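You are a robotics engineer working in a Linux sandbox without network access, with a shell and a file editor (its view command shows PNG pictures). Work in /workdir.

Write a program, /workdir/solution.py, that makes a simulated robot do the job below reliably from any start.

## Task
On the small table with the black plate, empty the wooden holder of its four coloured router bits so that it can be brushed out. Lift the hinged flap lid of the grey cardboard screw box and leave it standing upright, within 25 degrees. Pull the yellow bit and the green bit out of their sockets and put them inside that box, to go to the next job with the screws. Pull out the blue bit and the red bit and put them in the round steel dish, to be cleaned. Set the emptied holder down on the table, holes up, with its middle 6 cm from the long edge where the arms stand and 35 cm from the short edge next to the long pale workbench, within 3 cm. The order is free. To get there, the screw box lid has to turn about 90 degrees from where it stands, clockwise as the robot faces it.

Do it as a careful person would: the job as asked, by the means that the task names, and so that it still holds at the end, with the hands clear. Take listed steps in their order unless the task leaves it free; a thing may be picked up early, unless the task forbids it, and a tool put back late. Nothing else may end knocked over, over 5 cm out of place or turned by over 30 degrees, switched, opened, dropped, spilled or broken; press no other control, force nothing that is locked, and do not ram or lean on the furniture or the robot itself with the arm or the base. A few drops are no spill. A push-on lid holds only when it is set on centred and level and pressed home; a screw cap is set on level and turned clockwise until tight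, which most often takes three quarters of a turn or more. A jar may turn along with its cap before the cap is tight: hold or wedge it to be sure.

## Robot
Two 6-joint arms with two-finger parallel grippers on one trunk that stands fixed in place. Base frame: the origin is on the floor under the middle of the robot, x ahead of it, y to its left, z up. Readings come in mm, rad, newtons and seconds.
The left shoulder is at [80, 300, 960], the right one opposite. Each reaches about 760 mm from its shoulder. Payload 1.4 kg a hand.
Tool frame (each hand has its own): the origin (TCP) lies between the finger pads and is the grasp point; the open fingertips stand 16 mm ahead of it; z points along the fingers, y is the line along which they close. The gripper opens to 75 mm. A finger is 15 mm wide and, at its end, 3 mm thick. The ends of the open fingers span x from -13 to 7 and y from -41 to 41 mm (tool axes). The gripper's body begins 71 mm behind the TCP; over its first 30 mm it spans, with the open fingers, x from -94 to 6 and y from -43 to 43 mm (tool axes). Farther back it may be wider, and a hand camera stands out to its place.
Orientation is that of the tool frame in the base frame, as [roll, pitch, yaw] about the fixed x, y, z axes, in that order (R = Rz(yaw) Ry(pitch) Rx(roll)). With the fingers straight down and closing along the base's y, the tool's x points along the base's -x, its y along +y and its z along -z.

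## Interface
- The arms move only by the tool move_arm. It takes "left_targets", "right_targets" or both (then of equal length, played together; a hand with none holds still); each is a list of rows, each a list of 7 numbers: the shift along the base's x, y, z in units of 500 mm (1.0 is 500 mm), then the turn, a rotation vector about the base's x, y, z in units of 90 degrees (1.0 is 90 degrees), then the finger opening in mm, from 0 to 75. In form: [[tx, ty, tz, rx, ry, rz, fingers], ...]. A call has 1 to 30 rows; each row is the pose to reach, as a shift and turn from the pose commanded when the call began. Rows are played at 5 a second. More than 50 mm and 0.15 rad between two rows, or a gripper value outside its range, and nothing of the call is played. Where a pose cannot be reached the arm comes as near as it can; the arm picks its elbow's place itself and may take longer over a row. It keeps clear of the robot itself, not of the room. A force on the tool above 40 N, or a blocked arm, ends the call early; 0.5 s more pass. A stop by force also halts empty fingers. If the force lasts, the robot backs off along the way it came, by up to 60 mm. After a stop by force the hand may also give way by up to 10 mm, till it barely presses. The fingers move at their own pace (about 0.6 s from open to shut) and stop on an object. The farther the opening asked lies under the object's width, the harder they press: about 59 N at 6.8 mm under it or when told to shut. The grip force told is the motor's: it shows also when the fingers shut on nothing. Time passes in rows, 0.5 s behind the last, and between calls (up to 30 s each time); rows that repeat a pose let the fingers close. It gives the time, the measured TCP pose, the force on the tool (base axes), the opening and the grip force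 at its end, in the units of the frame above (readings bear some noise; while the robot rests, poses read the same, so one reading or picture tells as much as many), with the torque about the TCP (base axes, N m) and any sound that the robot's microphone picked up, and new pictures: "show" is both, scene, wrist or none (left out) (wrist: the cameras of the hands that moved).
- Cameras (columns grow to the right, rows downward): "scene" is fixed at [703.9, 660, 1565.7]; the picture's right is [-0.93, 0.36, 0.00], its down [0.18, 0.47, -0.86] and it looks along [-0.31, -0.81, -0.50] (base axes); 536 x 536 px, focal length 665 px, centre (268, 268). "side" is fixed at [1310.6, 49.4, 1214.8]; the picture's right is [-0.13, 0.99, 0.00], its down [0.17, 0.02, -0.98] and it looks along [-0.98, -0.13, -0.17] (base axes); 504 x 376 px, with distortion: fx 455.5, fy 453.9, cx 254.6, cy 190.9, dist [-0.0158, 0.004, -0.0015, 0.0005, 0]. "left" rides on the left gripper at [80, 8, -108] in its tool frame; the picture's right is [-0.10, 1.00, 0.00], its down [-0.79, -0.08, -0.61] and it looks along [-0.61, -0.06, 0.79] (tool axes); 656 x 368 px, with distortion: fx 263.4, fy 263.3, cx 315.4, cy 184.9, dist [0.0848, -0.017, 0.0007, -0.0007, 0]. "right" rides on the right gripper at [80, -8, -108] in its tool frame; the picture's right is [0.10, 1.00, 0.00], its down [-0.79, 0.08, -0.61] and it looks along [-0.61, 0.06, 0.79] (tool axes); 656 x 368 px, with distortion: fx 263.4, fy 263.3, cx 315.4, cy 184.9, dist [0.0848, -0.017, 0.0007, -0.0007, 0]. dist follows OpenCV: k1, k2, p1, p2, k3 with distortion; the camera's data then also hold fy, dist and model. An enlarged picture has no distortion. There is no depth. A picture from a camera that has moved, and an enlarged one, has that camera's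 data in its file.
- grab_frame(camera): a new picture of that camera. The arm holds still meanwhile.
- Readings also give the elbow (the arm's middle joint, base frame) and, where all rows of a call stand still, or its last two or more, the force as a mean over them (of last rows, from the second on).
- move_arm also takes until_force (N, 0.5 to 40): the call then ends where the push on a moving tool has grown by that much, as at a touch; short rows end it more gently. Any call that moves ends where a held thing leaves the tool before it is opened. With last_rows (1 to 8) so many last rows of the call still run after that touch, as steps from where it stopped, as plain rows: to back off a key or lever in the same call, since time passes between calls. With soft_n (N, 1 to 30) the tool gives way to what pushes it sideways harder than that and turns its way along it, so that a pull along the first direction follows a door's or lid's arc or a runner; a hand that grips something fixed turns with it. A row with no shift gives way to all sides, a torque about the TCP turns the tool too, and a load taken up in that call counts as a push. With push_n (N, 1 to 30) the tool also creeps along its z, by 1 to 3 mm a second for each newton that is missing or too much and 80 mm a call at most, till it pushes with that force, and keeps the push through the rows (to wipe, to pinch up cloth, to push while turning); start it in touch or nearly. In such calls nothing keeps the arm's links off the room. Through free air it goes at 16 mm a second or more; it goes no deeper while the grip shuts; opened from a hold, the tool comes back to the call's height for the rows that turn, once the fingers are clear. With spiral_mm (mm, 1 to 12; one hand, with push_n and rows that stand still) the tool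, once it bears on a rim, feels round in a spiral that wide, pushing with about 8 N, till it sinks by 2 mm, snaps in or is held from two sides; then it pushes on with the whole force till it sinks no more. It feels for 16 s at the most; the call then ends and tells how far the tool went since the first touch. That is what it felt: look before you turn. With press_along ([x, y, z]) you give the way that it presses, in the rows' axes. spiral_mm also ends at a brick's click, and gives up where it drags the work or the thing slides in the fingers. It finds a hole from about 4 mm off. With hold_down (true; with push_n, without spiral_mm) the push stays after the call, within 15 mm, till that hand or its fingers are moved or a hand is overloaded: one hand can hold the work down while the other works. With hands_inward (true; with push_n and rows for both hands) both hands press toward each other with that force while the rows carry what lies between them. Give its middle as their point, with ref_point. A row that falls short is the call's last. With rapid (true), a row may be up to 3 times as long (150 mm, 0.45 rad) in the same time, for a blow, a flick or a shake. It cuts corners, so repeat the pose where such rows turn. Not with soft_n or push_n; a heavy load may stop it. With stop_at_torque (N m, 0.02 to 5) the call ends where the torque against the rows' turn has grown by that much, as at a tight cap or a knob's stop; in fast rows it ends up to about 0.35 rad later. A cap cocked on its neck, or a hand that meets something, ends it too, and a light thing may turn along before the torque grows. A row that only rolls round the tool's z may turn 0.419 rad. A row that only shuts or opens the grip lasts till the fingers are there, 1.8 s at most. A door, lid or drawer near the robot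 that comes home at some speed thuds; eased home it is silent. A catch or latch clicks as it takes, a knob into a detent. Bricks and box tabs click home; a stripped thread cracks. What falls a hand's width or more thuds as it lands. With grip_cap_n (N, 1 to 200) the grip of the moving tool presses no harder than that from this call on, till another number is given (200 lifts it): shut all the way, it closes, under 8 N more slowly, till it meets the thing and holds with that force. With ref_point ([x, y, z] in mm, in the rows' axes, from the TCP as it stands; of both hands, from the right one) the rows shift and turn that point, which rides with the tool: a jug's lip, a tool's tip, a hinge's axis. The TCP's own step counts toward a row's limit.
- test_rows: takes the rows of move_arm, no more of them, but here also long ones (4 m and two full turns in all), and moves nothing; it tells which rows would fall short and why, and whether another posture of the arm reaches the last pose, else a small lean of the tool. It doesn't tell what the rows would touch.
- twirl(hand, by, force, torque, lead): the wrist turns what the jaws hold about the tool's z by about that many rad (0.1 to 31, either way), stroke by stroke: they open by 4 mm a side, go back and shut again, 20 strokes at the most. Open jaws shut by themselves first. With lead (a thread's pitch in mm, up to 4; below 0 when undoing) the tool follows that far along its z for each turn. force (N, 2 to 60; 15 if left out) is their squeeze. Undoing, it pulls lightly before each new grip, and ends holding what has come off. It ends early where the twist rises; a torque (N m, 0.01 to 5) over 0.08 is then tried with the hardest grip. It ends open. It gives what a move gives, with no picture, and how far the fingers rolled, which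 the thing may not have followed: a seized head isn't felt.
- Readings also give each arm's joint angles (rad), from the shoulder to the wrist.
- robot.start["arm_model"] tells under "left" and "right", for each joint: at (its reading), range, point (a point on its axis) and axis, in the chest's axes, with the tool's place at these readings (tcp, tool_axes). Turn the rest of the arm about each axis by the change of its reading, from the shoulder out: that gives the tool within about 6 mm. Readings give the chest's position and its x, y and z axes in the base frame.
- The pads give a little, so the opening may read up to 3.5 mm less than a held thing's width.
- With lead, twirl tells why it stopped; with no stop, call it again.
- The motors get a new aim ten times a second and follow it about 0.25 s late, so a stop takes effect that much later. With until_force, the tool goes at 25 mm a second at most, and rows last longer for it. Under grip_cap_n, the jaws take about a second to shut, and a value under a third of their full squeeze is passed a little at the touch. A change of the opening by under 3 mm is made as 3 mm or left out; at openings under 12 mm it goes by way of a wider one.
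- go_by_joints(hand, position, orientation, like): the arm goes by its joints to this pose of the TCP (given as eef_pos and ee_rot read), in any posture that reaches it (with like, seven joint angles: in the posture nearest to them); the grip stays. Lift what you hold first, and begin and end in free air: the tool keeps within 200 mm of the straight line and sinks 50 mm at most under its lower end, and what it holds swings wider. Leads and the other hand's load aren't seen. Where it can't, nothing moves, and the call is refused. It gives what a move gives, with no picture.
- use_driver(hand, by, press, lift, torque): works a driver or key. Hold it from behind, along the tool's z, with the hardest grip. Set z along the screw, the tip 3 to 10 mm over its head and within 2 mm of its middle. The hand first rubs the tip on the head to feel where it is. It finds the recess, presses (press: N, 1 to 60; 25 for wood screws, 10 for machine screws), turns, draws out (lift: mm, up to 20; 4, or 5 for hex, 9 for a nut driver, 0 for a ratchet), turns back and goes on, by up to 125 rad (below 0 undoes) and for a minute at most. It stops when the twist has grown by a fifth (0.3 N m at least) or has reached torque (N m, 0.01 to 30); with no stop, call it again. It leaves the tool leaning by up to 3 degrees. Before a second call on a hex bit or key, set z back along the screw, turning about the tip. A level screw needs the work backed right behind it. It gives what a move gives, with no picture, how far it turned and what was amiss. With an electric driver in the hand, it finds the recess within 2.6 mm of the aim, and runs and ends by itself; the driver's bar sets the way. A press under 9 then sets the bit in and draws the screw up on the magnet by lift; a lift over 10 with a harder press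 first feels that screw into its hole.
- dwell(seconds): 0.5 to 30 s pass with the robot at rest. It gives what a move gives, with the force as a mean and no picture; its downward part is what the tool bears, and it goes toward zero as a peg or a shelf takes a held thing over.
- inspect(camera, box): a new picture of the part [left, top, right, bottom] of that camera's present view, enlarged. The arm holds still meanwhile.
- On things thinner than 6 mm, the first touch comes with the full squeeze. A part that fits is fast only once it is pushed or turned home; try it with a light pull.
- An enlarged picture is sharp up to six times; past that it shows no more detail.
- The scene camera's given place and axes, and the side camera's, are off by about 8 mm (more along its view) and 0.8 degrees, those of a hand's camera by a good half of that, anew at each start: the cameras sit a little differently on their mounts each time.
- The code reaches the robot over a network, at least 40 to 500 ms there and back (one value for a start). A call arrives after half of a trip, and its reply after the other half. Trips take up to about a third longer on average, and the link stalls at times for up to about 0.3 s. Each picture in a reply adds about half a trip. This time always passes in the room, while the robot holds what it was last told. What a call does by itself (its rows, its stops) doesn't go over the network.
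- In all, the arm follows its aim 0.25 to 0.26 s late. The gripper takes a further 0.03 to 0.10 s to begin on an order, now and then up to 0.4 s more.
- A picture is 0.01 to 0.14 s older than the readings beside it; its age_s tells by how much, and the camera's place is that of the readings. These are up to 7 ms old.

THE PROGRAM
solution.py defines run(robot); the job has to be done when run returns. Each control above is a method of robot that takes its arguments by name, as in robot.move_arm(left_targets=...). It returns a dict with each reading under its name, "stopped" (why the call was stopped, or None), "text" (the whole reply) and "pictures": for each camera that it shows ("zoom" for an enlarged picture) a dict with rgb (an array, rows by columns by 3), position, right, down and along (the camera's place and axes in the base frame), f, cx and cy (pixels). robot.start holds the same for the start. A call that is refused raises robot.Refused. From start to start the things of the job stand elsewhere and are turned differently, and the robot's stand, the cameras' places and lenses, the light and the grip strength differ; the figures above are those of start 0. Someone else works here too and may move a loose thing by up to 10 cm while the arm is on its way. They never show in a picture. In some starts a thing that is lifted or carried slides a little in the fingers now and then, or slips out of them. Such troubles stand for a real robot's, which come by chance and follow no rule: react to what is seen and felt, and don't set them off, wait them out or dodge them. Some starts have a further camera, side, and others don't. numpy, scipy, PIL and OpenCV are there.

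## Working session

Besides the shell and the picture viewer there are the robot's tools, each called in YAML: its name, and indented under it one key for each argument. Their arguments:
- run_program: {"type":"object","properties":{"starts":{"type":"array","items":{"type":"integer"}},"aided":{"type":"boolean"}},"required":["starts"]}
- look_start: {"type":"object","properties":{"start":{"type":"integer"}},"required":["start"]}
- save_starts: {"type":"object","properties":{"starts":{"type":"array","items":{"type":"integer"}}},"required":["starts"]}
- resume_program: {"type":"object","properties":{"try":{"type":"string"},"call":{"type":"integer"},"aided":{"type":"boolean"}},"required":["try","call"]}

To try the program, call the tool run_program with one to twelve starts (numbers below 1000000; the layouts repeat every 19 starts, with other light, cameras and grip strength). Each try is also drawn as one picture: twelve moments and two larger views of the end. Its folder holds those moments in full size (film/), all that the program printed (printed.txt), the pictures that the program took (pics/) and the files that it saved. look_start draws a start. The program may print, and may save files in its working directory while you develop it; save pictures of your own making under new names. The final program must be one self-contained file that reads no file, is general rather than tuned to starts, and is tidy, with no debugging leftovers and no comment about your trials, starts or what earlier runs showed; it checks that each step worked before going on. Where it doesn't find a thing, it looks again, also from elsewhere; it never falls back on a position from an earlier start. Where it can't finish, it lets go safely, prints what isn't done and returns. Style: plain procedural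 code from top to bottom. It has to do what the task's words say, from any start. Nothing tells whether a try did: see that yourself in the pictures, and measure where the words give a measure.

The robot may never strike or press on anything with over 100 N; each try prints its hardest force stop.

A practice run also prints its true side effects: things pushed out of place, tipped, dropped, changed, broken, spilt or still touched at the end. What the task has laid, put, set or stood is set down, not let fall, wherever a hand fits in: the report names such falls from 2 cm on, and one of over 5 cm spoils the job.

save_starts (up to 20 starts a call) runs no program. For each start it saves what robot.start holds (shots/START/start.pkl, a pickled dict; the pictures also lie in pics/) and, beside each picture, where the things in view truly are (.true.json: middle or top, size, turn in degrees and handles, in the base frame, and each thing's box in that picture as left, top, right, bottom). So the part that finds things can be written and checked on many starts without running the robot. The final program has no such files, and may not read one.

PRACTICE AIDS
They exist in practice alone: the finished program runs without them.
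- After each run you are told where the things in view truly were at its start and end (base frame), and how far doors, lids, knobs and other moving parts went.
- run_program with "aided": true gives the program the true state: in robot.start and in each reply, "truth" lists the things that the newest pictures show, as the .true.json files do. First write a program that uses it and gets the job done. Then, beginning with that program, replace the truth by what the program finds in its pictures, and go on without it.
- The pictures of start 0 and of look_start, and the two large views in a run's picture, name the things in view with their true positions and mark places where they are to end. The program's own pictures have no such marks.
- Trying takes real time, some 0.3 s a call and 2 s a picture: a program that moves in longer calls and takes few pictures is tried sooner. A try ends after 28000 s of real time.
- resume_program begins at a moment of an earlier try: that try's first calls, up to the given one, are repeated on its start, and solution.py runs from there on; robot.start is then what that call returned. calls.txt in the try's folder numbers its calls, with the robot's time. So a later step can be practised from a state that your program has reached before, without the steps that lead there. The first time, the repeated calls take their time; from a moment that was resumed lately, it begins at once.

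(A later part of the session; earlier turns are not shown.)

```bash
cd /workdir && cat src/c_vision.py src/d_motion.py
```

```text
# ---------------------------------------------------------------- matching shapes to pictures

DIRECTIONS = 12
COLOURS = ("black", "pale", "grey", "wood", "ink", *BITS)


def camera_pose(picture):
    pose = frame(picture["position"])
    axes = np.column_stack([picture[key] for key in ("right", "down", "along")])
    pose[:3, :3] = Rotation.from_matrix(axes).as_matrix()
    return pose


def make_view(picture, pose):
    """A picture freed of distortion, as brightness and two colour differences on a log scale."""
    rgb, seen = picture["rgb"], np.ones(picture["rgb"].shape[:2], np.uint8)
    middle = np.array([picture["cx"], picture["cy"]]) - 0.5
    if picture.get("dist") is not None:
        lens = np.array([[picture["f"], 0, middle[0]], [0, picture["f"], middle[1]], [0, 0, 1]])
        true_lens = lens.copy()
        true_lens[1, 1] = picture.get("fy", picture["f"])
        maps = cv2.initUndistortRectifyMap(true_lens, np.asarray(picture["dist"], float), None, lens,
                                           seen.shape[::-1], cv2.CV_32FC1)
        rgb = cv2.remap(rgb, *maps, cv2.INTER_CUBIC, borderMode=cv2.BORDER_REPLICATE)
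        seen = cv2.remap(seen, *maps, cv2.INTER_NEAREST)
    red, green, blue = np.moveaxis(np.log(rgb.astype(np.float32) + 12), -1, 0)
    image = np.dstack([(red + green + blue) / 3, red - green, green - blue])
    seen = cv2.erode(seen, np.ones((7, 7), np.uint8), borderValue=0) > 0
    return {"image": image, "seen": seen, "pose": pose, "f": picture["f"], "middle": middle,
            "maps": {}, "white": np.array([np.percentile(image[..., 0], 80), 0.09, 0.06])}


def project(view, points, pose=None):
    local = apply(np.linalg.inv(view["pose"] if pose is None else pose), points)
    return view["middle"] + view["f"] * local[..., :2] / np.maximum(local[..., 2:], 1e-3)


def mask_out(view, solids):
    """Leaves out the part of the picture that these solids cover."""
    covered = np.zeros(view["seen"].shape, np.uint8)
    for corners, _ in solids:
        cv2.fillConvexPoly(covered, cv2.convexHull(project(view, corners).clip(-9999, 9999).astype(np.int32)), 1)
    view["seen"] &= cv2.dilate(covered, np.ones((7, 7), np.uint8)) == 0
    view["maps"] = {}


def in_picture(view, points):
    height, width = view["seen"].shape
    column, row = np.clip(project(view, points), 0, [width - 1, height - 1]).round().astype(int).T
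    return view["seen"][row, column]


def visible(view, points, solids):
    result = in_picture(view, points)
    result[result] = ~hidden(points[result], view["pose"][:3, 3], solids)
    return result


def sample(image, pixels):
    pixels = pixels.astype(np.float32)
    return cv2.remap(image, pixels[..., 0], pixels[..., 1], cv2.INTER_LINEAR,
                     borderMode=cv2.BORDER_REPLICATE)


def balance(view, world):
    """Takes the bare table top as the measure of the picture's brightness and colour cast."""
    spots = grid(np.linspace(20, 430, 16), np.linspace(20, 680, 25), [0])
    offsets = np.abs(spots[:, :2] - [240, 350])
    spots = spots[((offsets[:, 0] > 140) | (offsets[:, 1] > 170)) & (np.abs(offsets[:, 1] - 220) > 25)]
    spots = spots[visible(view, spots, obstacles(world))]
    if len(spots) > 5:
        view["white"] = np.median(sample(view["image"], project(view, spots)[None])[0], axis=0)
        view["maps"] = {}


def ramp(value, start, end):
    return np.clip((value - start) / (end - start), 0, 1)


def colour_maps(image, white):
    """How well each pixel goes with each colour, from 0 to 1."""
    light, warm, lime = np.moveaxis(image - white.astype(np.float32), -1, 0)
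    plain = ramp(np.hypot(warm, lime), 0.35, 0.2)
    return {"black": ramp(light, -0.5, -1.0),
            "pale": ramp(light, -0.7, -0.3) * plain,
            "grey": ramp(light, -1.5, -1.0) * plain * ramp(warm, 0.1, 0.03),
            "wood": ramp(lime, 0.07, 0.16) * ramp(lime, 0.7, 0.5) * ramp(warm, -0.03, 0.04) * ramp(warm, 0.45, 0.3),
            "red": ramp(warm, 0.25, 0.5) * ramp(lime - 0.5 * warm, 0.05, -0.08),
            "ink": ramp(-warm - lime, 0.2, 0.42) * ramp(lime, -0.04, -0.15),
            "blue": ramp(-warm - lime, 0.36, 0.56) * ramp(lime, -0.12, -0.24),
            "green": ramp(warm, -0.1, -0.3) * ramp(lime, 0.05, 0.2),
            "yellow": ramp(lime, 0.45, 0.75) * ramp(warm - 0.5 * lime, 0.1, 0.0)}


def evidence_maps(view, shrink):
    """Maps of edges by direction and of colours, for the picture shrunk by this factor."""
    if shrink not in view["maps"]:
        image = cv2.resize(view["image"], None, fx=1 / shrink, fy=1 / shrink, interpolation=cv2.INTER_AREA)
        seen = cv2.resize(view["seen"].astype(np.float32), image.shape[1::-1], interpolation=cv2.INTER_AREA)
        smooth = cv2.GaussianBlur(image, (0, 0), 0.7) * np.float32([1, 1.5, 1.5])
        across, down = (cv2.Sobel(smooth, cv2.CV_32F, *order) / 8 for order in ((1, 0), (0, 1)))
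        strength = (across ** 2 + down ** 2).sum(-1) + 0.035 ** 2
        cosine, sine = (across ** 2 - down ** 2).sum(-1) / strength, 2 * (across * down).sum(-1) / strength
        doubled = np.arange(DIRECTIONS, dtype=np.float32) * np.float32(2 * np.pi / DIRECTIONS)
        edges = [np.cos(angle) * cosine + np.sin(angle) * sine for angle in doubled]
        colours = colour_maps(image, view["white"])
        maps = [np.maximum(edge, 0) ** 2 - 0.25 * edge ** 2 * (edge < 0) for edge in edges]
        maps += [colours[name] for name in COLOURS]
        view["maps"][shrink] = np.stack([np.pad(cv2.GaussianBlur(each * seen, (0, 0), 0.8), 1) for each in maps])
    return view["maps"][shrink]


def edges_of(part, pose, eye):
    """A part's edges in its own frame, with the outline that its round faces show to the eye."""
    edges, eye = [SHAPES[part]["edges"]], apply(np.linalg.inv(pose), eye)
    for profile in SHAPES[part]["profiles"]:
        for (low, inner), (high, outer) in zip(profile, profile[1:]):
            reach = (inner + (eye[2] - low) * (outer - inner) / (high - low)) / np.hypot(*eye[:2])
            if abs(reach) < 0.95:
                bearings = np.arctan2(eye[1], eye[0]) + np.array([-1, 1]) * np.arccos(reach)
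                edges.append(strokes([[inner * way + low * UP, outer * way + high * UP]
                                      for way in level(bearings)], 3))
    return np.concatenate(edges)


def normals_of(view, edges):
    along = unit(project(view, edges[:, :3] + 0.1 * edges[:, 3:]) - project(view, edges[:, :3]))
    return np.column_stack([-along[:, 1], along[:, 0]])


def edge_channels(view, edges):
    across, down = normals_of(view, edges).T
    return np.round(np.arctan2(down, across) * DIRECTIONS / np.pi).astype(np.int32) % DIRECTIONS


def carried(pose, edges):
    return np.hstack([apply(pose, edges[:, :3]), edges[:, 3:] @ pose[:3, :3].T])


def template(view, pieces, solids):
    """The visible edge points and coloured spots of some parts: places, map numbers, weights."""
    eye = view["pose"][:3, 3]
    edges = np.concatenate([carried(pose, edges_of(part, pose, eye)) for part, pose in pieces])
    points, channels, weights = [edges[:, :3]], [edge_channels(view, edges)], [np.ones(len(edges))]
    for part, pose in pieces:
        for colour, spots in SHAPES[part]["patches"].items():
            points.append(apply(pose, spots))
            channels.append(np.full(len(spots), DIRECTIONS + COLOURS.index(colour)))
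            weights.append(np.full(len(spots), 4.0 if colour in BITS else 2.0))
    points, channels, weights = map(np.concatenate, (points, channels, weights))
    keep = visible(view, points, solids)
    return points[keep], channels[keep].astype(np.int32), weights[keep].astype(np.float32)


def scores(view, pattern, cameras, shrink):
    """How well a template goes with the picture, for each of many camera poses."""
    points, channels, weights = pattern
    maps = evidence_maps(view, shrink)
    height, width = maps.shape[1:]
    lens = np.diag([view["f"] / shrink, view["f"] / shrink, 1.0])
    lens[:2, 2] = (view["middle"] + 0.5) / shrink + 1
    lenses = (lens @ np.linalg.inv(cameras)[:, :3]).astype(np.float32)
    points = np.vstack([points.T, np.ones(len(points))]).astype(np.float32)
    result = []
    for batch in np.array_split(lenses, len(lenses) // 400 + 1):
        depth = np.maximum(batch[:, 2] @ points, 1)
        column = np.clip(batch[:, 0] @ points / depth, 0, width - 1).astype(np.int32)
        row = np.clip(batch[:, 1] @ points / depth, 0, height - 1).astype(np.int32)
        result.append(maps.take((channels * height + row) * width + column) @ weights)
    return np.concatenate(result) / (weights.sum() + 20)


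def nearest_edges(view, pixels, normals, reach):
    """For each pixel, how far along its normal the likeliest edge lies, and how strong it is."""
    steps = np.arange(-reach - 1.5, reach + 1.6, 0.5)
    line = pixels[:, None] + steps[:, None] * normals[:, None]
    aside = normals[:, None, ::-1] * [1, -1]
    profile = sum(sample(view["image"], line + k * aside) for k in (-1, 0, 1)) / 3 * [1, 1.3, 1.3]
    slope = np.linalg.norm(profile[:, 4:] + profile[:, 3:-1] - profile[:, 1:-3] - profile[:, :-4], axis=-1) / 3
    before, here, after = slope[:, :-2], slope[:, 1:-1], slope[:, 2:]
    offsets = steps[3:-3] + 0.25 * (before - after) / np.minimum(before - 2 * here + after, -1e-6)
    strength = here ** 2 / (here ** 2 + 0.04 ** 2) * ((here >= before) & (here > after))
    merit = strength * here ** 0.3 * np.exp(-(steps[3:-3] / reach) ** 2)
    best = np.arange(len(pixels)), merit.argmax(1)
    return np.where(strength[best] > 0, offsets[best], 0), strength[best]


def adjust(view, state, spread, model, reaches):
    """Changes some numbers, each known to within its spread, till edges lie on the picture's.

    model(state) picks the edge points to be used and gives a function from the numbers to the
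    points' pixels, and the edges' normals there. Returns the numbers, and for each point how
    well it found an edge.
    """
    prior, state, spread = np.array(state, float), np.array(state, float), np.array(spread, float)
    for reach in reaches:
        pixels_at, normals = model(state)
        if len(normals) < 5:
            return state, np.zeros(len(normals))
        pixels = pixels_at(state)
        offsets, strength = nearest_edges(view, pixels, normals, reach)
        slopes = np.column_stack([((pixels_at(state + 0.01 * step) - pixels) * normals).sum(1) / 0.01
                                  for step in np.diag(spread)])
        change, tolerance = np.zeros(len(state)), 0.6 + reach / 6
        for _ in range(5):
            weights = strength / (1 + ((offsets - slopes @ change) / tolerance) ** 2) ** 2 / (2 * tolerance) ** 2
            change = np.linalg.solve((slopes.T * weights) @ slopes + np.eye(len(state)),
                                     (slopes.T * weights) @ offsets + (prior - state) / spread)
        state += change * spread
    return state, strength * np.exp(-((offsets - slopes @ change) / 1.5) ** 2)


def refine(view, world, camera_spread, spreads, reaches=(5, 4, 3, 2, 2)):
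    """Fits the camera's pose and the places of the things named in spreads to the picture.

    Returns those places and, for the table, the lid and each thing of which enough is in view,
    how well it matches (from 0 to 1) and on how many edge points.
    """
    names, start = ["table"] + list(world["places"]), view["pose"]
    ends = np.cumsum([6] + [len(world["places"][name]) for name in spreads])
    owners = []

    def unpack(state):
        places = {name: state[begin:end] for name, begin, end in zip(spreads, ends, ends[1:])}
        return start @ frame(state[:3], state[3:6]), {**world, "places": {**world["places"], **places}}

    def model(state):
        view["pose"], now = unpack(state)
        pieces = [piece for name in names for piece in parts(now, name)]
        local = [edges_of(part, pose, view["pose"][:3, 3]) for part, pose in pieces]
        edges = np.concatenate([carried(pose, each) for (_, pose), each in zip(pieces, local)])
        keep = visible(view, edges[:, :3], obstacles(now))
        owners[:] = np.repeat([part for part, _ in pieces], [len(each) for each in local])[keep]

        def pixels_at(trial):
            camera, then = unpack(trial)
            poses = [pose for name in names for _, pose in parts(then, name)]
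            points = np.concatenate([apply(pose, each[:, :3]) for pose, each in zip(poses, local)])
            return project(view, points[keep], camera)

        return pixels_at, normals_of(view, edges[keep])

    state = np.concatenate([np.zeros(6)] + [world["places"][name] for name in spreads])
    state, found = adjust(view, state, np.concatenate([np.repeat(camera_spread, 3), *spreads.values()]),
                          model, reaches)
    view["pose"], now = unpack(state)
    matches, groups = {}, {name: parts(now, name) for name in names}
    if "box" in groups:
        groups["lid"] = groups["box"][1:]
    for name, pieces in groups.items():
        own = found[np.array([owner in dict(pieces) for owner in owners], bool)]
        if len(own) >= 25:
            pattern = template(view, pieces, obstacles(now))
            shrink = 1 if view["f"] < 1.2 * np.linalg.norm(pattern[0].mean(0) - view["pose"][:3, 3]) else 2
            matches[name] = (own.mean() + scores(view, pattern, view["pose"][None], shrink)[0]) / 2, len(own)
    return {name: now["places"][name] for name in spreads}, matches


def aim(view, world, shift, turn, shrinks):
    """Searches around the camera's pose for the one from which the known things look as pictured."""
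    start = view["pose"]
    pieces = [piece for name in ["table", *world["places"]] for piece in parts(world, name)]
    pattern = template(view, pieces, obstacles(world))
    spread = np.repeat([shift, turn], 3)
    trials = RANDOM.normal(size=(5000, 6))
    for shrink in shrinks:
        merit = scores(view, pattern, start @ frame(*np.split(trials * spread, 2, 1)), shrink)
        best = trials[np.argsort(0.002 * (trials ** 2).sum(1) - merit)[:40]]
        trials = RANDOM.multivariate_normal(np.zeros(6), 0.6 * np.cov(best.T) + 1e-4 * np.eye(6), 1200)
        trials = np.vstack([best, trials + best[RANDOM.integers(0, 15, 1200)]])
    view["pose"] = start @ frame(*np.split(best[:5].mean(0) * spread, 2))


def search_table(view):
    """The table's frame in the frame that the view's pose is given in, to within a few cm."""
    best_merit, best, centre = -1, None, np.array([*TABLE / 2, 0])
    shifts = grid(np.arange(-200, 201, 10), np.arange(-300, 301, 10), [0])
    for height, heading in grid(np.arange(800, 961, 40), np.arange(-0.3, 0.31, 0.05)):
        table = placed(frame(turn=heading * UP), centre, np.array([600, 0, height]))
        merit = scores(view, template(view, [("table", table)], []), shifted(view["pose"], -shifts), 4)
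        if merit.max() > best_merit:
            best_merit, best = merit.max(), shifted(table, shifts[merit.argmax()])
    return best


def search(view, world, name, places, radius, step):
    """Slides a thing about each of these places; gives the best distinct spots, best first."""
    found = []
    shifts = grid(*[np.arange(-radius, radius + 1, step)] * 2, [0])
    cameras = shifted(view["pose"], -shifts)
    for place in places:
        pieces = parts(world, name, place)
        solids = [body for part, pose in pieces for body in moved(pose, SHAPES[part]["solids"])]
        blur = step * view["f"] / np.linalg.norm(view["pose"][:3, 3] - [place[0], place[1], 0])
        merit = scores(view, template(view, pieces, solids), cameras, 1 if blur < 3 else 2 if blur < 6 else 4)
        found.append((merit.max(), place + np.pad(shifts[merit.argmax(), :2], (0, len(place) - 2))))
    distinct = []
    for merit, place in sorted(found, key=lambda each: -each[0]):
        if all(np.hypot(*(place - other)[:2]) > 25 or np.cos(place - other)[2:].min() < 0.95 for other in distinct):
            distinct.append(place)
    return distinct[:4]


def find_mount(picture, arm):
    """Where a hand's camera sits in the tool's frame, from how it sees the fingers."""
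    given = np.linalg.inv(forward(arm["hand"], arm["joints"])[0]) @ camera_pose(picture)
    view, edges = make_view(picture, given), finger_edges(arm["gap"])
    shifts = grid(np.arange(-10, 10.1), np.arange(-10, 10.1), np.arange(-24, 24.1, 1.5))
    pattern = edges[:, :3], edge_channels(view, edges), np.ones(len(edges), np.float32)
    merit = scores(view, pattern, given @ frame(shifts), 1) - 0.003 * ((shifts / [2.7, 2.7, 6.5]) ** 2).sum(1)

    def mount(shift):
        return given @ frame(shifts[merit.argmax()] + shift)

    def model(_):
        return lambda shift: project(view, edges[:, :3], mount(shift)), normals_of(view, edges)

    shift, found = adjust(view, np.zeros(3), [3, 3, 5], model, (3, 2, 2))
    return mount(shift), found.mean()


def find_grip(view, name, grip):
    """Where a held thing has slid or swung to between the pads; the view is in the tool's frame."""
    changes = grid(np.arange(-3, 28), np.arange(-8, 9, 2), np.arange(-0.6, 0.61, 0.05))
    ways = np.array([-grip[:3, 2], np.cross(grip[:3, 2], [0, 1, 0])])
    slides = frame(turn=np.outer(changes[:, 2], [0, 1, 0])) @ frame(changes[:, :2] @ ways)
    pattern = template(view, [(name, grip)], moved(grip, SHAPES[name]["solids"]))
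    merit = sum(scores(view, pattern, np.linalg.inv(slides) @ view["pose"], shrink) for shrink in (2, 4)) / 2
    return slides[np.argmax(merit - np.abs(changes) @ [0.004, 0.015, 0.4])] @ grip


# ---------------------------------------------------------------- moving the arms

# How far each joint stays behind its command, by its friction.
FRICTION = np.array([4, 13, 10, 8, 4, 4]) / 1000
JOINT_ROOM = 0.05
LIMB_RADIUS = 39
# How far a held thing may slide between the pads on its way.
SLIDE = 20


def reach(arm, poses):
    """The joint readings at which the tool has these poses, and the room left to their limits."""
    joints = inverse(arm["hand"], arm["base"] @ poses) - arm["offsets"]
    return joints, np.minimum(joints - JOINT_LOW, JOINT_HIGH - joints).min(-1)


def pose_at(arm, joints):
    return np.linalg.inv(arm["base"]) @ forward(arm["hand"], joints + arm["offsets"])[0]


def tool_pose(arm):
    return pose_at(arm, arm["joints"])


def note(arm, reply):
    arm["joints"] = np.delete(reply[arm["hand"] + "_joint angles"], 2)
    arm["gap"] = reply[arm["hand"] + "_finger_gap"]


def recalibrate(arm, pose):
    """Fits the table's place and the joints' offsets to the poses at which the tool was seen."""
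    arm["sightings"] = arm["sightings"][-15:] + [(arm["joints"], pose)]
    joints, poses = map(np.array, zip(*arm["sightings"]))
    weights = np.append(np.ones(len(joints) - 1), 6)[:, None]
    spreads = np.array([10, 10, 10, 0.015, 0.015, 0.015, 0.01, 0.01, 0.01, 0.03, 0.03, 0.03])

    def misfit(numbers):
        change = numbers * spreads
        arm["base"] = arm["first base"] @ frame([*TABLE / 2, 0]) @ frame(change[:3], change[3:6]) @ frame([*-TABLE / 2, 0])
        arm["offsets"] = change[6:]
        expected = pose_at(arm, joints)
        errors = np.hstack([(expected - poses)[:, :3, 3] / 3, turn_between(poses, expected) / 0.015])
        return np.append(errors * weights, numbers)

    misfit(least_squares(misfit, np.zeros(12)).x)


def surroundings(arm, world, but=()):
    return obstacles(world, but) + CLUTTER + arm["neighbour"]


def clearance(arm, poses, balls, solids, enough, slack=0):
    """For each pose, how far the balls and the forearm keep from the solids and the table.

    The table counts as lower by the slack.
    """
    limb = forward(arm["hand"], inverse(arm["hand"], arm["base"] @ poses))[1]
    points = np.concatenate([apply(poses, balls[:, :3]), apply(np.linalg.inv(arm["base"]), limb)], -2)
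    radii = np.append(balls[:, 3], np.full(limb.shape[-2], LIMB_RADIUS))
    return np.minimum(distances(points, radii, solids, enough), points[..., 2] - radii + slack).min(-1)


def subdivide(arm, corners, step):
    """Joint angles along a way, so that the tool goes at most this many mm from one to the next.

    The steps are shorter where the elbow is stretched.
    """
    path = []
    for start, end in zip(corners, corners[1:]):
        joints = np.linspace(start, end, 21)
        poses = forward(arm["hand"], joints)[0]
        lengths = np.max([np.linalg.norm(np.diff(poses[:, :3, 3], axis=0), axis=1),
                          np.linalg.norm(turn_between(poses[:-1], poses[1:]), axis=1) * 320,
                          np.abs(np.diff(joints[:, 2])) * 250 / joints[1:, 2] ** 4], axis=0)
        covered = np.append(0, np.cumsum(lengths + 1e-6))
        marks = np.linspace(0, covered[-1], int(covered[-1] / step) + 2)[1:]
        path.extend(start + np.outer(np.interp(marks, covered, np.linspace(0, 1, 21)), end - start))


def play(robot, arm, commands):
    """Plays these joint angles as rows, and sees that the arm gets there with what it holds."""
    hand, commands = arm["hand"], subdivide(arm, [arm["command"], *commands], 45)
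    for part in np.array_split(commands, (len(commands) + 21) // 22):
        start, poses = forward(hand, arm["command"])[0], forward(hand, part)[0]
        rows = np.column_stack([(poses - start)[:, :3, 3] / 500, turn_between(start, poses) / (np.pi / 2),
                                np.full(len(part), arm["opening"])])
        reply = robot.move_arm(**{hand + "_targets": rows.tolist()})
        note(arm, reply)
        arm["command"] = part[-1]
        slipped = arm["load"] and arm["gap"] < 6
        if reply["stopped"]:
            arm["command"] = arm["joints"]
        if reply["stopped"] or slipped or np.abs(arm["joints"] - part[-1]).max() > 0.18:
            arm["target"] = arm["joints"]
            raise Trouble(f"the {hand} hand has lost its hold" if slipped else
                          f"the {hand} arm stopped short: {reply['stopped'] or 'it is held back'}")


def drive(robot, arm, corners, step):
    """Moves through these joint angles, leading each joint by as much as it will lag."""
    path = subdivide(arm, [arm["target"], *corners], step)
    lead, commands = arm["command"] - arm["target"], []
    for joints, change in zip(path, np.diff(path, axis=0, prepend=[arm["target"]])):
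        lead = np.clip(lead + 6 * change, arm["sag"] - FRICTION, arm["sag"] + FRICTION)
        commands.append(joints + lead)
    arm["target"] = path[-1]
    play(robot, arm, commands)
    arm["sag"] = arm["sag"] + 0.25 * np.clip(arm["target"] - arm["joints"], -0.04, 0.04)


def settle(robot, arm, tolerance):
    """Nudges the joints that have come to rest beside their target."""
    for nudges in range(4):
        miss = np.linalg.norm((pose_at(arm, arm["target"]) - tool_pose(arm))[:3, 3])
        if miss < tolerance or nudges == 3:
            break
        error = arm["target"] - arm["joints"]
        sense = np.sign(error)
        lag = sense * (arm["command"] - arm["joints"] - arm["sag"])
        lead = arm["sag"] + sense * np.clip(lag, FRICTION, 3.5 * FRICTION)
        play(robot, arm, [np.where(np.abs(error) > 0.0018, arm["target"] + lead, arm["command"])])
    if miss > 10:
        raise Trouble(f"the {arm['hand']} arm is held {miss:.0f} mm off its way")


def follow(robot, arm, poses, step=10):
    joints, room = reach(arm, np.asarray(poses))
    if room.min() < 0:
        raise Trouble("the way has got out of reach")
    drive(robot, arm, joints, step)


def set_fingers(robot, arm, opening):
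    if opening != arm["opening"]:
        arm["opening"] = opening
        play(robot, arm, [arm["command"]] * 3)


def hazards(arm, world):
    """What has to be kept apart on a way through the air, as (balls, solids, weight).

    What the hand holds may slide down, and a thing whose place is unsure may be anywhere near it.
    """
    balls, solids = hand_balls(max(arm["gap"], arm["opening"])), surroundings(arm, world, arm["load"][:1])
    pairs = []
    if arm["load"]:
        name, grip = arm["load"]
        pairs.append((load_balls(name, grip @ frame(-SLIDE * UP)), solids, 0.5))
        balls = np.vstack([balls, load_balls(name, grip)])
    for name in world["unsure"] & {*world["places"]} - {*arm["load"][:1]}:
        corners = np.concatenate([each for each, _ in obstacles(without(world, {*world["places"]} - {name}))])
        pairs.append((balls, [block(*zip(corners.min(0) - 100, corners.max(0) + [100, 100, 0]))], 0.1))
    return [(balls, solids, 1), *pairs]


def travel(robot, arm, world, goal):
    """Goes to these joint angles through free air, in as low an arch as clears all things."""
    def raised(joints, lift):
        straight, room = reach(arm, shifted(pose_at(arm, joints), lift * UP))
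        if room > 0.02 and straight[2] > 0.95:
            return straight
        return joints - np.array([0, lift / 500, 0, 0, 0, 0])

    def spare(poses, balls, solids, weight):
        gaps, places = clearance(arm, poses, balls, solids, 25), poses[:, :3, 3]
        wanted = [gaps[end] - 2 + 0.2 * np.linalg.norm(places - places[end], axis=1) for end in (0, -1)]
        return weight * (gaps - np.minimum(np.minimum(*wanted), 20)).min()

    start, arches, pairs = arm["target"], [], hazards(arm, world)
    for first, second in sorted(grid(*[(0, 30, 60, 100, 150)] * 2), key=sum):
        corners = [raised(start, first)] * bool(first) + [raised(goal, second)] * bool(second) + [goal]
        poses = pose_at(arm, np.vstack([start, subdivide(arm, [start, *corners], 12)]))
        arches.append((min(spare(poses, *pair) for pair in pairs), corners))
        if arches[-1][0] >= 0:
            break
    drive(robot, arm, max(arches, key=lambda arch: arch[0])[1], 32)
```

```bash
cd /workdir && cat src/e_plan.py
```

```text
# ---------------------------------------------------------------- planning

# The point of the pads that takes a thing, in the tool's frame.
PAD = np.array([-3.0, 0.0, 3.0])
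# The bounds of the tool's pitch, swing and roll.
ATTITUDES = [(0.1, 1.75), (-1.4, 1.4), (-2.0, 2.0)]


def attitudes(arm, point, pitch, swing, roll):
    """The attitudes of the tool near a point."""
    x, y, _ = point - apply(np.linalg.inv(arm["base"]), [60, 300 * SIDE[arm["hand"]], 960])
    return attitude(np.arctan2(y, x) - 0.25 * np.sin(swing), pitch, swing, roll)


def at(turns, point, targets):
    """The attitudes, shifted so that the tool's own point lies at the targets."""
    return frame(targets - turns[..., :3, :3] @ point) @ turns


def lifted(poses, heights):
    return frame(np.multiply.outer(heights, UP)) @ poses


def judge(arm, ways, merits, tests, margin, keep):
    """The best few of many ways, each a row of tool poses: their numbers, merits and fitness.

    A test is (which poses, balls, solids, slack). A way loses merit for coming closer to a
    solid or the table than the margin, for bringing a joint near to its limit, and for
    stretching the elbow, which makes the arm unsteady.
    """
    joints, room = reach(arm, ways)
    room, stretch = room.min(-1) - JOINT_ROOM, np.maximum(1 - joints[..., 2].min(-1), 0)
    merits = merits - 20 * np.maximum(0.15 - room, 0) - 130 * stretch ** 2 + (300 * room - 30) * (room < 0)
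    totals, gaps = np.full(len(ways), -np.inf), np.full(len(ways), float(margin))
    for batch in np.array_split(np.argsort(-merits), len(ways) // 100 + 1):
        bar, totals[batch] = np.sort(totals)[-keep], merits[batch]
        for which, balls, solids, slack in tests:
            batch = batch[totals[batch] > bar]
            if len(batch):
                gaps[batch] = np.minimum(gaps[batch], clearance(
                    arm, ways[batch][:, which], balls, solids, margin, slack).min(-1))
                totals[batch] = merits[batch] - 30 * (1 - gaps[batch] / margin) ** 2 - 30 * (gaps[batch] < 0)
    best = np.argsort(-totals)[:keep]
    return best, totals[best], (gaps[best] > 0) & (room[best] > 0) & (totals[best] > -80)


def choose(arm, ways, merits, tests, margin):
    """The best of these ways as a plan, or None."""
    best, totals, fit = judge(arm, ways, merits, tests, margin, 1)
    return {"arm": arm, "way": ways[best[0]], "merit": totals[0]} if fit[0] else None


def optimise(arm, bounds, propose, tests, margin):
    """The best plan of those that propose(numbers) makes from numbers within the bounds, or None."""
    low, high = np.array(bounds, float).T
    numbers = RANDOM.uniform(low, high, (3000, len(low)))
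    for spread, keep in ((0.06, 40), (0.05, 30), (0.04, 24), (0.03, 20), (0.02, 16), (0.01, 12), (0.01, 8)):
        best = numbers[judge(arm, *propose(*numbers.T), tests, margin, keep)[0]]
        one, other = best[RANDOM.integers(0, keep, (2, 300))]
        scatter = RANDOM.normal(0, spread * (high - low), one.shape) + 0.5 * (one - other) * RANDOM.random((300, 1))
        numbers = np.vstack([best, np.clip(np.resize(best, scatter.shape) + scatter, low, high)])
    return choose(arm, *propose(*numbers.T), tests, margin)


def width_of(name):
    return 44.0 if name == "holder" else 2 * max(radius for _, radius in BITS[name]["head"])


def squared(name, grip):
    """A thing's pose in the tool's frame, once the closing pads have centred and squared it."""
    if name == "holder":
        grip = frame(turn=np.cross(grip[:3, 0], [0, np.sign(grip[1, 0]), 0])) @ grip
    return shifted(grip, [0, -apply(grip, (19 if name == "holder" else 48) * UP)[1], 0])


def plan_grips(arm, world, name):
    """The best way to grip a bit or the holder for each slant of the fingers, best first."""
    pose, solids, plans = pose_of(world, name), surroundings(arm, world, [name]), []
    loose = name in BITS and name not in world["socketed"]
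    opening = width_of(name) + (24 if name == "holder" else 18 if loose else 11)
    balls, floor = hand_balls(opening), ground(without(world, [name]), pose[None, :3, 3])[0] * loose
    headings, leans = grid(range(0, 360, 6), [0]).T
    if name == "holder":
        headings, leans = grid((90, 270), range(-32, 33, 8)).T
        height, slants = 19, range(-60, 61, 10)
    elif loose:
        height, slants = 46, range(-165, 166, 15)
    else:
        height, slants = BITS[name]["grip"], range(15, 66, 10)
    for slant in slants:
        grips = pose @ at(attitude(*map(np.radians, (headings, slant, leans))), PAD, height * UP)
        rise = np.maximum(floor + 1 - lowest(grips, balls[balls[:, 2] > 0]), 0)
        grips = lifted(grips, rise)
        ways = np.stack([lifted(grips @ frame([0, 0, -40]), 10), lifted(grips @ frame([0, 0, -20]), 5),
                         grips, lifted(grips, 20), lifted(grips, 48)], 1)
        merits = np.where(rise < 14, -rise - 0.7 * abs(leans) - (0 if loose else abs(slant) / 30), -np.inf)
        walls = [body for body in solids if body[0][:, 2].max() > floor + 1]
        tests = [(slice(0, 3), balls, walls, 7), (slice(3, 5), hand_balls(width_of(name)), walls, 0)]
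        plan = choose(arm, ways, merits, tests, 7)
        if plan:
            plans.append({**plan, "thing": name, "key": 2, "opening": opening})
    return sorted(plans, key=lambda plan: -plan["merit"])


def plan_laying(arm, world, colour, grip, goal):
    """The best way to lay a bit, held in this grip, into the dish or the box, or on the table.

    It is let go as low as the hand allows, and leaning to a side where it has room to lie down.
    """
    floor, rim, spots = {"dish": (DISH_FLOOR, DISH_HEIGHT, [(-20, 20), (-20, 20)]),
                         "box": (SCREW_LEVEL, BOX_HEIGHT, [(-32, 32), (-18, 18)]),
                         "table": (0, 0, [(110, 280), (150, 450)])}[goal]
    middle, length = np.mean(spots, axis=1), BITS[colour]["head"][-1][0]
    pose, opening = pose_of(world, goal), width_of(colour) + 12
    load, balls = load_balls(colour, grip), hand_balls(opening)

    def propose(pitch, swing, roll, x, y, extra):
        turns = attitudes(arm, apply(pose, [*middle, 0]), pitch, swing, roll)
        ends = at(turns, apply(grip, 32 * UP), apply(pose, np.column_stack([x, y, 0 * x])))
        low = np.minimum(lowest(ends, load), lowest(ends, balls[balls[:, 2] > 0]) - 3)
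        ends = lifted(ends, floor + 2 - low + np.maximum(extra, 0))
        fall = apply(ends, apply(grip, 38 * UP))[:, 2] - floor - 9
        rise = np.maximum(rim + 12 - lowest(ends, load), 30)
        merits = -0.25 * fall - 0.6 * np.maximum(fall - 16, 0) - 20 * np.maximum(fall - 40, 0)
        lean, foot = np.moveaxis((np.linalg.inv(pose) @ ends @ grip)[:, :2, 2:], -1, 0)
        overhang = np.abs(foot + length * unit(lean) - middle) - np.ptp(spots, axis=1) / 2 - 19
        merits -= 0.4 * overhang.clip(0, 30).max(1) + 60 * np.maximum(0.3 - np.linalg.norm(lean, axis=1), 0)
        return (np.stack([lifted(ends, share * rise) for share in (1, 0.6, 0.3, 0)], 1),
                merits - 0.05 * np.hypot(x - middle[0], y - middle[1]))

    walls = [body for body in surroundings(arm, world, [colour]) if body[0][:, 2].max() > floor + 1]
    tests = [([3], load, walls, 10), ([3], balls, walls, 10), (slice(0, 3), np.vstack([load, balls]), walls, 10)]
    plan = optimise(arm, [*ATTITUDES, *spots, (-10, 28)], propose, tests, 9)
    return plan and {**plan, "thing": goal, "key": 3, "opening": opening}


def plan_standing(arm, world, grip, spots):
    """The best way to stand the holder, held in this grip, on one of these spots."""
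    spot, heading = (np.array(each) for each in zip(*itertools.product(spots, np.radians(range(-180, 180, 5)))))
    ends = frame(np.pad(spot, [(0, 0), (0, 1)]), np.outer(heading, UP)) @ np.linalg.inv(grip)
    ways = np.stack([lifted(ends, height) for height in (35, 15, 5, 0)], 1)
    turned = np.degrees(np.arccos(np.cos(heading - world["places"]["holder"][2])))
    merits = -0.1 * turned - 10 * (turned > 22) - np.hypot(*(spot - HOLDER_GOAL).T) ** 0.7
    solids = surroundings(arm, world, ["holder"])
    tests = [(slice(0, 4), hand_balls(68), solids, 6), ([3], load_balls("holder", grip), solids, 10)]
    plan = choose(arm, ways, merits, tests, 8)
    return plan and {**plan, "thing": "table", "key": 3, "opening": 68}


def plan_put(arm, world, name, grip):
    if name == "holder":
        return plan_standing(arm, world, grip, HOLDER_GOAL + grid((0, -9), (0, -9, 9)))
    return plan_laying(arm, world, name, grip, BITS[name]["goal"])


def plan_taking(arms, world, name, plan_use):
    """The grip, by either arm, with which a thing is best taken up for what plan_use plans."""
    best, best_merit = None, -np.inf
    for arm, handicap in zip(arms, (0, 8)):
        for plan in plan_grips(arm, world, name)[:6]:
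            if plan["merit"] - handicap - 3 > best_merit:
                grip = squared(name, np.linalg.inv(plan["way"][2]) @ pose_of(world, name))
                use = plan_use(arm, world, name, grip)
                if use and plan["merit"] + use["merit"] - handicap > best_merit:
                    best, best_merit = plan, plan["merit"] + use["merit"] - handicap
    return best


def plan_push(arm, world, tip, pusher, rest, opening):
    """The best way to push the lid upright with the balls of a pusher that ends in this tip."""
    place, balls = world["places"]["box"], np.vstack([pusher, rest])
    sense = np.sign(UPRIGHT - place[3])
    angles = np.linspace(place[3], UPRIGHT + 0.07 * sense, int(abs(UPRIGHT - place[3]) / 0.2) + 3)
    lids = np.array([parts(world, "box", [*place[:3], angle])[1][1] for angle in angles])

    def propose(pitch, swing, roll, across, hook, entry):
        turns, way, sinks = attitudes(arm, lids[0, :3, 3], pitch, swing, roll), [], []
        edge = LID_LENGTH - np.interp(across, [-40, -20, -12, 0, 12], [3.5, 0, 0, 6, 0])
        for lid, share in zip(lids, np.clip(angles / 0.6, 0, 1)):
            depth = hook + share * (22 - hook)
            tips = at(turns, tip, apply(lid, np.column_stack([edge - depth, across, 0 * edge])))
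            along, aside, above = np.moveaxis(apply(np.linalg.inv(lid) @ tips, pusher[:, :3]), -1, 0)
            under = (along - pusher[:, 3] < LID_LENGTH) & (along > -20) & (np.abs(aside) - pusher[:, 3] < 42)
            sinks.append(np.where(under, sense * above + pusher[:, 3], 0).max(-1))
            way.append(frame(np.outer(-sense * sinks[-1], lid[:3, 2])) @ tips)
        start, back = shifted(way[0], -7 * sense * lids[0, :3, 2]), shifted(way[-1], -15 * sense * lids[-1, :3, 2])
        before = frame(np.outer(hook + 10, lids[0, :3, 0])) @ start
        outside = frame(28 * (np.outer(np.cos(entry), lids[0, :3, 0]) + np.outer(np.sin(entry), UP))) @ before
        merits = -0.3 * sinks[0] - 0.15 * np.max(sinks, axis=0) - 0.15 * (16 - hook) ** 2 - 0.002 * across ** 2
        return np.stack([outside, before, start, *way, back, shifted(back, 35 * lids[-1, :3, 0])], 1), merits

    solids = surroundings(arm, world, ["lid"])
    tests = [([2], balls, solids, 0), ([0], balls + [0, 0, 0, 6], surroundings(arm, world), 0),
             (slice(1, None), balls, solids, 0)]
    tests += [([index], rest, moved(lid, SHAPES["lid"]["solids"]), 0)
              for index, lid in enumerate([lids[0], lids[0], *lids, lids[-1], lids[-1]], 1)]
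    plan = optimise(arm, [*ATTITUDES, (-32, 32), (7, 16), (0, 1.2)], propose, tests, 8)
    return plan and {**plan, "thing": "box", "key": 2, "opening": opening}


def plan_finger_push(arm, world):
    """The best way to push the lid upright with the shut fingers, or with one of the open ones."""
    plans = []
    for opening, side in ((0, 0), (70, -1), (70, 1)):
        balls = hand_balls(opening)
        pushing = (balls[:, 2] > -60) & (side * balls[:, 1] >= 0)
        tip = np.array([1, side * opening / 2, 16])
        plans.append(plan_push(arm, world, tip, balls[pushing], balls[~pushing], opening))
    return max(filter(None, plans), key=lambda plan: plan["merit"], default=None)


def plan_shank_push(arm, world, colour, grip):
    """The best way to push the lid upright with the shank of a bit that is held in this grip."""
    gone = {**without(world, [colour]), "socketed": [each for each in world["socketed"] if each != colour]}
    return plan_push(arm, gone, grip[:3, 3], load_balls(colour, grip), hand_balls(width_of(colour)), 0)


def choose_in_air(arm, world, poses, merits, margin):
    """The joint angles for the best of these poses that is clear of all things, or None."""
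    tests = [([0], balls, solids, 0) for balls, solids, _ in hazards(arm, world)]
    plan = choose(arm, poses[:, None], merits, tests, margin)
    return plan and reach(arm, plan["way"][0])[0]


def plan_close_view(arm, world, pose):
    """A pose in free air near this one, from which the hand's camera sees where the fingers go."""
    back, aside, rise = grid((30, 55, 80, 110, 140), (0, 20, 45), (0, 20, 45, 75)).T
    poses = lifted(pose @ frame(np.column_stack([aside, 0 * back, -back])), rise)
    x, y, z = apply(np.linalg.inv(poses @ arm["mount"]), apply(pose, PAD)).T
    merits = -40 * np.abs(y / z + 0.25) - 5 * np.abs(x / z) - (back + aside + rise) / 25
    return choose_in_air(arm, world, poses, merits, 25)


def plan_overview(arm, world, point):
    """A pose well above the things, from which the hand's camera looks steeply at a point."""
    turns = attitudes(arm, point, *np.radians(grid(range(10, 81, 10), range(-40, 41, 20), range(-90, 91, 30))).T)
    sight = unit(np.array([0, -0.3, 1]))
    poses = np.concatenate([at(turns, apply(arm["mount"], distance * sight), point) for distance in (280, 330)])
    steepness = -(poses @ arm["mount"])[:, 2, :3] @ sight
    blind = hidden(np.tile(point, (len(poses), 1)), (poses @ arm["mount"])[:, :3, 3], obstacles(world))
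    effort = np.abs(reach(arm, poses)[0] - arm["target"]).max(1)
    merits = 10 * steepness - 5 * blind - effort + RANDOM.random(len(poses))
    return choose_in_air(arm, world, poses, merits, 60)
```

```bash
cd /workdir && cat src/f_look.py
```

```text
# ---------------------------------------------------------------- keeping track of the things

# How far a fit may change each number of a thing's place, and the match that counts as found.
SPREADS = {"box": (4, 4, 0.05, 0.05), "holder": (4, 4, 0.05), "dish": (4, 4, 0.001),
           **dict.fromkeys(BITS, (4, 4, 0.12, 1, 0.05))}
FOUND = 0.5


def called(name):
    return f"the {name} bit" if name in BITS else f"the {name}"


def scene_view(robot, world, place=None):
    """A new picture from the scene camera; with a place, an enlarged one of what is around it."""
    known = world["scene"]
    if place is None:
        picture = robot.grab_frame(camera="scene")["pictures"]["scene"]
    else:
        size, point = np.array(known["seen"].shape[::-1]), np.array([place[0], place[1], 50])
        half = size * min(135 * known["f"] / np.linalg.norm(known["pose"][:3, 3] - point) / size[1], 0.5)
        middle = np.clip(project(known, point), half, size - half)
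        box = [int(value) for value in (*(middle - half), *(middle + half))]
        picture = robot.inspect(camera="scene", box=box)["pictures"]["zoom"]
    view = make_view(picture, np.linalg.inv(world["table"]) @ camera_pose(picture))
    view["white"] = known["white"]
    balance(view, world)
    return view


def colour_spots(view, world, colour):
    """The spots where a lying bit's head would show as this colour does, likeliest first."""
    xs, ys = np.arange(0, TABLE[0], 4), np.arange(0, TABLE[1], 4)
    spots = grid(xs, ys, [9])
    spots[:, 2] += ground(world, spots)
    shade = colour_maps(cv2.GaussianBlur(view["image"], (0, 0), 0.8), view["white"])[colour]
    strength = sample(shade, project(view, spots).reshape(len(xs), len(ys), 2)).ravel()
    strength[strength > 0] *= visible(view, spots[strength > 0], obstacles(without(world, [colour])))
    strength = cv2.GaussianBlur(strength.reshape(len(xs), len(ys)), (0, 0), 1.2)
    peaks = ((strength == cv2.dilate(strength, np.ones((9, 9)))) & (strength > 0.15)).ravel()
    return spots[peaks][np.argsort(-strength.ravel()[peaks])][:4]


def in_goal(world, colour, points):
    """Whether one of these points lies down in the dish or the box that a bit belongs in."""
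    return (over(world, BITS[colour]["goal"], points) & (points[:, 2] < BOX_HEIGHT)).any()


def shows_in_goal(view, world, colour):
    return in_goal(world, colour, colour_spots(view, world, colour))


def shows_in_socket(view, world, colour):
    whole = {**without(world, [colour]), "socketed": [*world["socketed"], colour]}
    points = apply(pose_of(whole, colour), SHAPES[colour]["patches"][colour])
    points = points[visible(view, points, obstacles(whole))]
    if len(points) < 4:
        return False
    return colour_maps(sample(view["image"], project(view, points)[None]), view["white"])[colour].mean() > 0.25


def guesses(world, name, spots, step):
    """Places of a thing on these spots, turned every way that it can be."""
    last = world["places"].get(name, np.zeros(len(SPREADS[name])))
    turns = last[2] + np.arange(0, {"dish": step, "holder": np.pi}.get(name, 2 * np.pi), step)
    if name == "holder":
        turns[turns > last[2] + np.pi / 2] -= np.pi
    if name == "box":
        lids = np.linspace(last[3], 0, round(abs(last[3]) / 0.8) + 1)
        return [np.array([*spot[:2], turn, lid]) for spot in spots for turn in turns for lid in lids]
    if name in BITS:
        slope = np.arctan2(width_of(name) / 2 - 6, 50)
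        heights = ground(without(world, [name]), np.array(spots)[:, :3]) + 6 + 35 * slope
        return [np.array([*spot[:2], turn, height, np.pi / 2 - slope])
                for spot, height in zip(spots, heights) for turn in turns]
    return [np.array([*spot[:2], turn]) for spot in spots for turn in turns]


def credit(view, world, name):
    """1 for a thing that is on the table and mostly in the picture, else less."""
    shares = [in_picture(view, apply(pose, SHAPES[part]["edges"][:, :3])).mean()
              for part, pose in parts(world, name) if part == name or part == "lid"]
    return min(min(shares) + 0.4, 1) * np.all(np.abs(world["places"][name][:2] - TABLE / 2) < TABLE / 2)


def fit(view, world, name, place):
    """Fits a thing to the picture, beginning at a place: how well it matches, and where it is."""
    trial = {**world, "places": {**world["places"], name: place}}
    fitted, matches = refine(dict(view), trial, (0.01, 1e-5), {name: SPREADS[name]}, (8, 5, 3, 2))
    match = matches.get(name, [0])[0]
    if name == "box":
        match = min(match, matches.get("lid", [0])[0] + 0.05)
    if name not in world["places"] or np.hypot(*(fitted[name] - world["places"][name])[:2]) > 10:
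        match *= credit(view, trial, name) - 0.06 * (name in world["places"])
    return match, fitted[name]


def adopt(world, name, fits):
    """Takes the best of these fits as a thing's place, if it is good enough."""
    match, place = max(fits, key=lambda each: each[0], default=(0, None))
    if match > FOUND:
        world["places"][name] = place
    return match > FOUND


def fit_lid(view, world):
    """Finds the angle of the lid, whatever it is, on a box that stands where it stood."""
    places = [np.append(world["places"]["box"][:3], angle) for angle in np.arange(0, 2.65, 0.04)]
    return adopt(world, "box", [fit(view, world, "box", each) for each in search(view, world, "box", places, 4, 2)])


def find_in(view, world, name, enlarge=None):
    """Looks for a thing all over the table, then closer at the likeliest spots."""
    if name in BITS:
        candidates = colour_spots(view, world, name)
    else:
        pitch = 150 if enlarge else 75
        spots = grid(np.arange(pitch / 2, TABLE[0], pitch), np.arange(pitch / 2, TABLE[1], pitch), [30])
        known = [world["places"][name]] if name in world["places"] else []
        for place in known:
            spots = spots[np.hypot(*(spots[:, :2] - place[:2]).T) < 110 + pitch]
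        spots = spots if enlarge else spots[in_picture(view, spots)]
        candidates = search(view, world, name, guesses(world, name, spots, 0.175), pitch / 2, 4) + known
    fits = []
    for spot in candidates:
        close = enlarge(spot) if enlarge else view
        places = search(close, world, name, guesses(world, name, [spot], 0.08), 28, 2)
        fits += [fit(close, world, name, place) for place in places]
        if max(match for match, _ in fits) > FOUND + 0.1:
            break
    return adopt(world, name, fits)


def find_in_scene(robot, world, name):
    return find_in(scene_view(robot, world), world, name, lambda place: scene_view(robot, world, place))


def register(view, world, expected, doubt):
    """Fits a hand camera's pose and the things' places; gives the mean match first."""
    view["pose"] = expected
    balance(view, world)
    aim(view, world, 4 * doubt, 0.014 * doubt, (8, 4, 4, 4, 2, 2, 1) if doubt > 1 else (4, 4, 2, 2, 1))
    balance(view, world)
    places, matches = refine(view, world, (6, 0.02), {name: SPREADS[name] for name in world["places"]})
    match, count = np.array([(0, 3), *(matches[name] for name in matches if name != "lid")]).T
    return np.average(match, weights=count), view["pose"], places, matches


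def hand_view(robot, arm, world):
    """A new picture from a hand's camera, without the hand and what it is now seen to hold."""
    picture = robot.grab_frame(camera=arm["hand"])["pictures"][arm["hand"]]
    if arm["mount match"] < 0.75:
        mount, match = find_mount(picture, arm)
        if match > arm["mount match"]:
            arm["mount"], arm["mount match"] = mount, match
    view = make_view(picture, tool_pose(arm) @ arm["mount"])
    mask_out(view, moved(tool_pose(arm), hand_solids(arm["gap"])))
    if arm["load"]:
        name, grip = arm["load"]
        balance(view, world)
        arm["load"] = name, find_grip({**view, "pose": arm["mount"]}, name, grip)
        mask_out(view, moved(tool_pose(arm) @ arm["load"][1], SHAPES[name]["solids"]))
    return view


def look(robot, arm, world):
    """Takes a picture with a hand's camera, and learns from it where the hand and the things are.

    Things that are missing from their places are noted as unsure. Returns the view, or None if
    it made no sense, and the names of the things that it shows.
    """
    view = hand_view(robot, arm, world)
    standing, expected = without(world, arm["load"][:1]), view["pose"]
    doubt = 1 if arm["sightings"] else 3
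    fits = [register(view, standing, expected, doubt)]
    first = {name: each for name, each in fits[0][3].items() if name != "lid"}
    if any(match < FOUND for match, _ in first.values()):
        fits += [register(view, without(standing, [name]), expected, doubt) for name in first if name != "table"]
    mean, view["pose"], places, matches = max(fits, key=lambda each: each[0])
    if mean < FOUND - 0.03:
        return None, set()
    recalibrate(arm, view["pose"] @ np.linalg.inv(arm["mount"]))
    seen = {name for name, (match, _) in matches.items() if match > FOUND}
    world["places"].update({name: place for name, place in places.items() if name in seen})
    for name, (match, count) in first.items():
        if name != "table" and (count >= 50 or name in BITS):
            if name in seen:
                world["unsure"].discard(name)
            elif match < FOUND - 0.05 or name not in matches:
                world["unsure"].add(name)
    return view, seen


def look_at(robot, arm, world, point):
    """Looks at a point from well above."""
    viewpoint = plan_overview(arm, world, np.array(point, float))
    if viewpoint is None:
        return None, set()
    travel(robot, arm, world, viewpoint)
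    return look(robot, arm, world)


def views_from_above(robot, arm, world, near):
    """Views of the whole table from a hand's camera, beginning near a place."""
    spots = grid((130, 320), (110, 290, 470))
    for spot in [near, *sorted(spots, key=lambda spot: np.hypot(*(spot - near)))]:
        view, _ = look_at(robot, arm, world, [*spot, 20])
        if view is not None:
            yield view


def find(robot, arm, world, name):
    """Finds a thing anew, from the scene camera or else from above."""
    near = world["places"].get(name, TABLE / 2)[:2]
    if not (find_in_scene(robot, world, name)
            or any(find_in(view, world, name) for view in views_from_above(robot, arm, world, near))):
        world["unsure"].discard(name)
        raise Trouble(f"{called(name)} was not found")


def confirm(robot, arm, world, name):
    """Looks at a thing from above, and finds it anew, till it is seen where it is taken to be."""
    world["unsure"].add(name)
    for tries in range(4):
        if name in world["places"]:
            view, _ = look_at(robot, arm, world, [*world["places"][name][:2], 30])
            if name not in world["unsure"]:
                return
            if view is not None and tries != 1 and (
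                    name == "box" and fit_lid(view, world) or find_in(view, world, name)):
                continue
        find(robot, arm, world, name)
    world["unsure"].discard(name)


def find_bit(robot, arm, world, colour, near):
    """Finds a bit in its socket, in its goal or lying about, and says whether it did."""
    world["places"].pop(colour, None)
    world["unsure"].discard(colour)
    if colour in world["socketed"]:
        world["socketed"].remove(colour)
    for view in views_from_above(robot, arm, world, near):
        if shows_in_socket(view, world, colour):
            world["socketed"].append(colour)
            return True
        if shows_in_goal(view, world, colour):
            world["done"].add(colour)
            return True
        if find_in(view, world, colour):
            break
    else:
        if not find_in_scene(robot, world, colour):
            return False
    if in_goal(world, colour, apply(pose_of(world, colour), [BIT_MIDDLE])):
        del world["places"][colour]
        world["done"].add(colour)
    return True


def survey(robot):
    """Finds the table in the scene camera's picture, and what can be seen of the things on it."""
    world = {"places": {}, "socketed": list(BITS), "unsure": {"box", "dish", "holder"}, "done": set()}
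    picture = robot.start["pictures"]["scene"]
    for _ in range(3):
        view = world["scene"] = make_view(picture, camera_pose(picture))
        view["pose"] = np.linalg.inv(search_table(view)) @ view["pose"]
        balance(view, world)
        aim(view, world, 12, 0.015, (4, 2, 2, 1, 1))
        if refine(view, world, (15, 0.02), {})[1].get("table", [0])[0] > FOUND - 0.05:
            break
        picture = robot.grab_frame(camera="scene")["pictures"]["scene"]
    else:
        raise Trouble("the table was not found")
    world["table"] = camera_pose(picture) @ np.linalg.inv(view["pose"])
    for name in ("dish", "holder", "box"):
        find_in_scene(robot, world, name)
    return world
```

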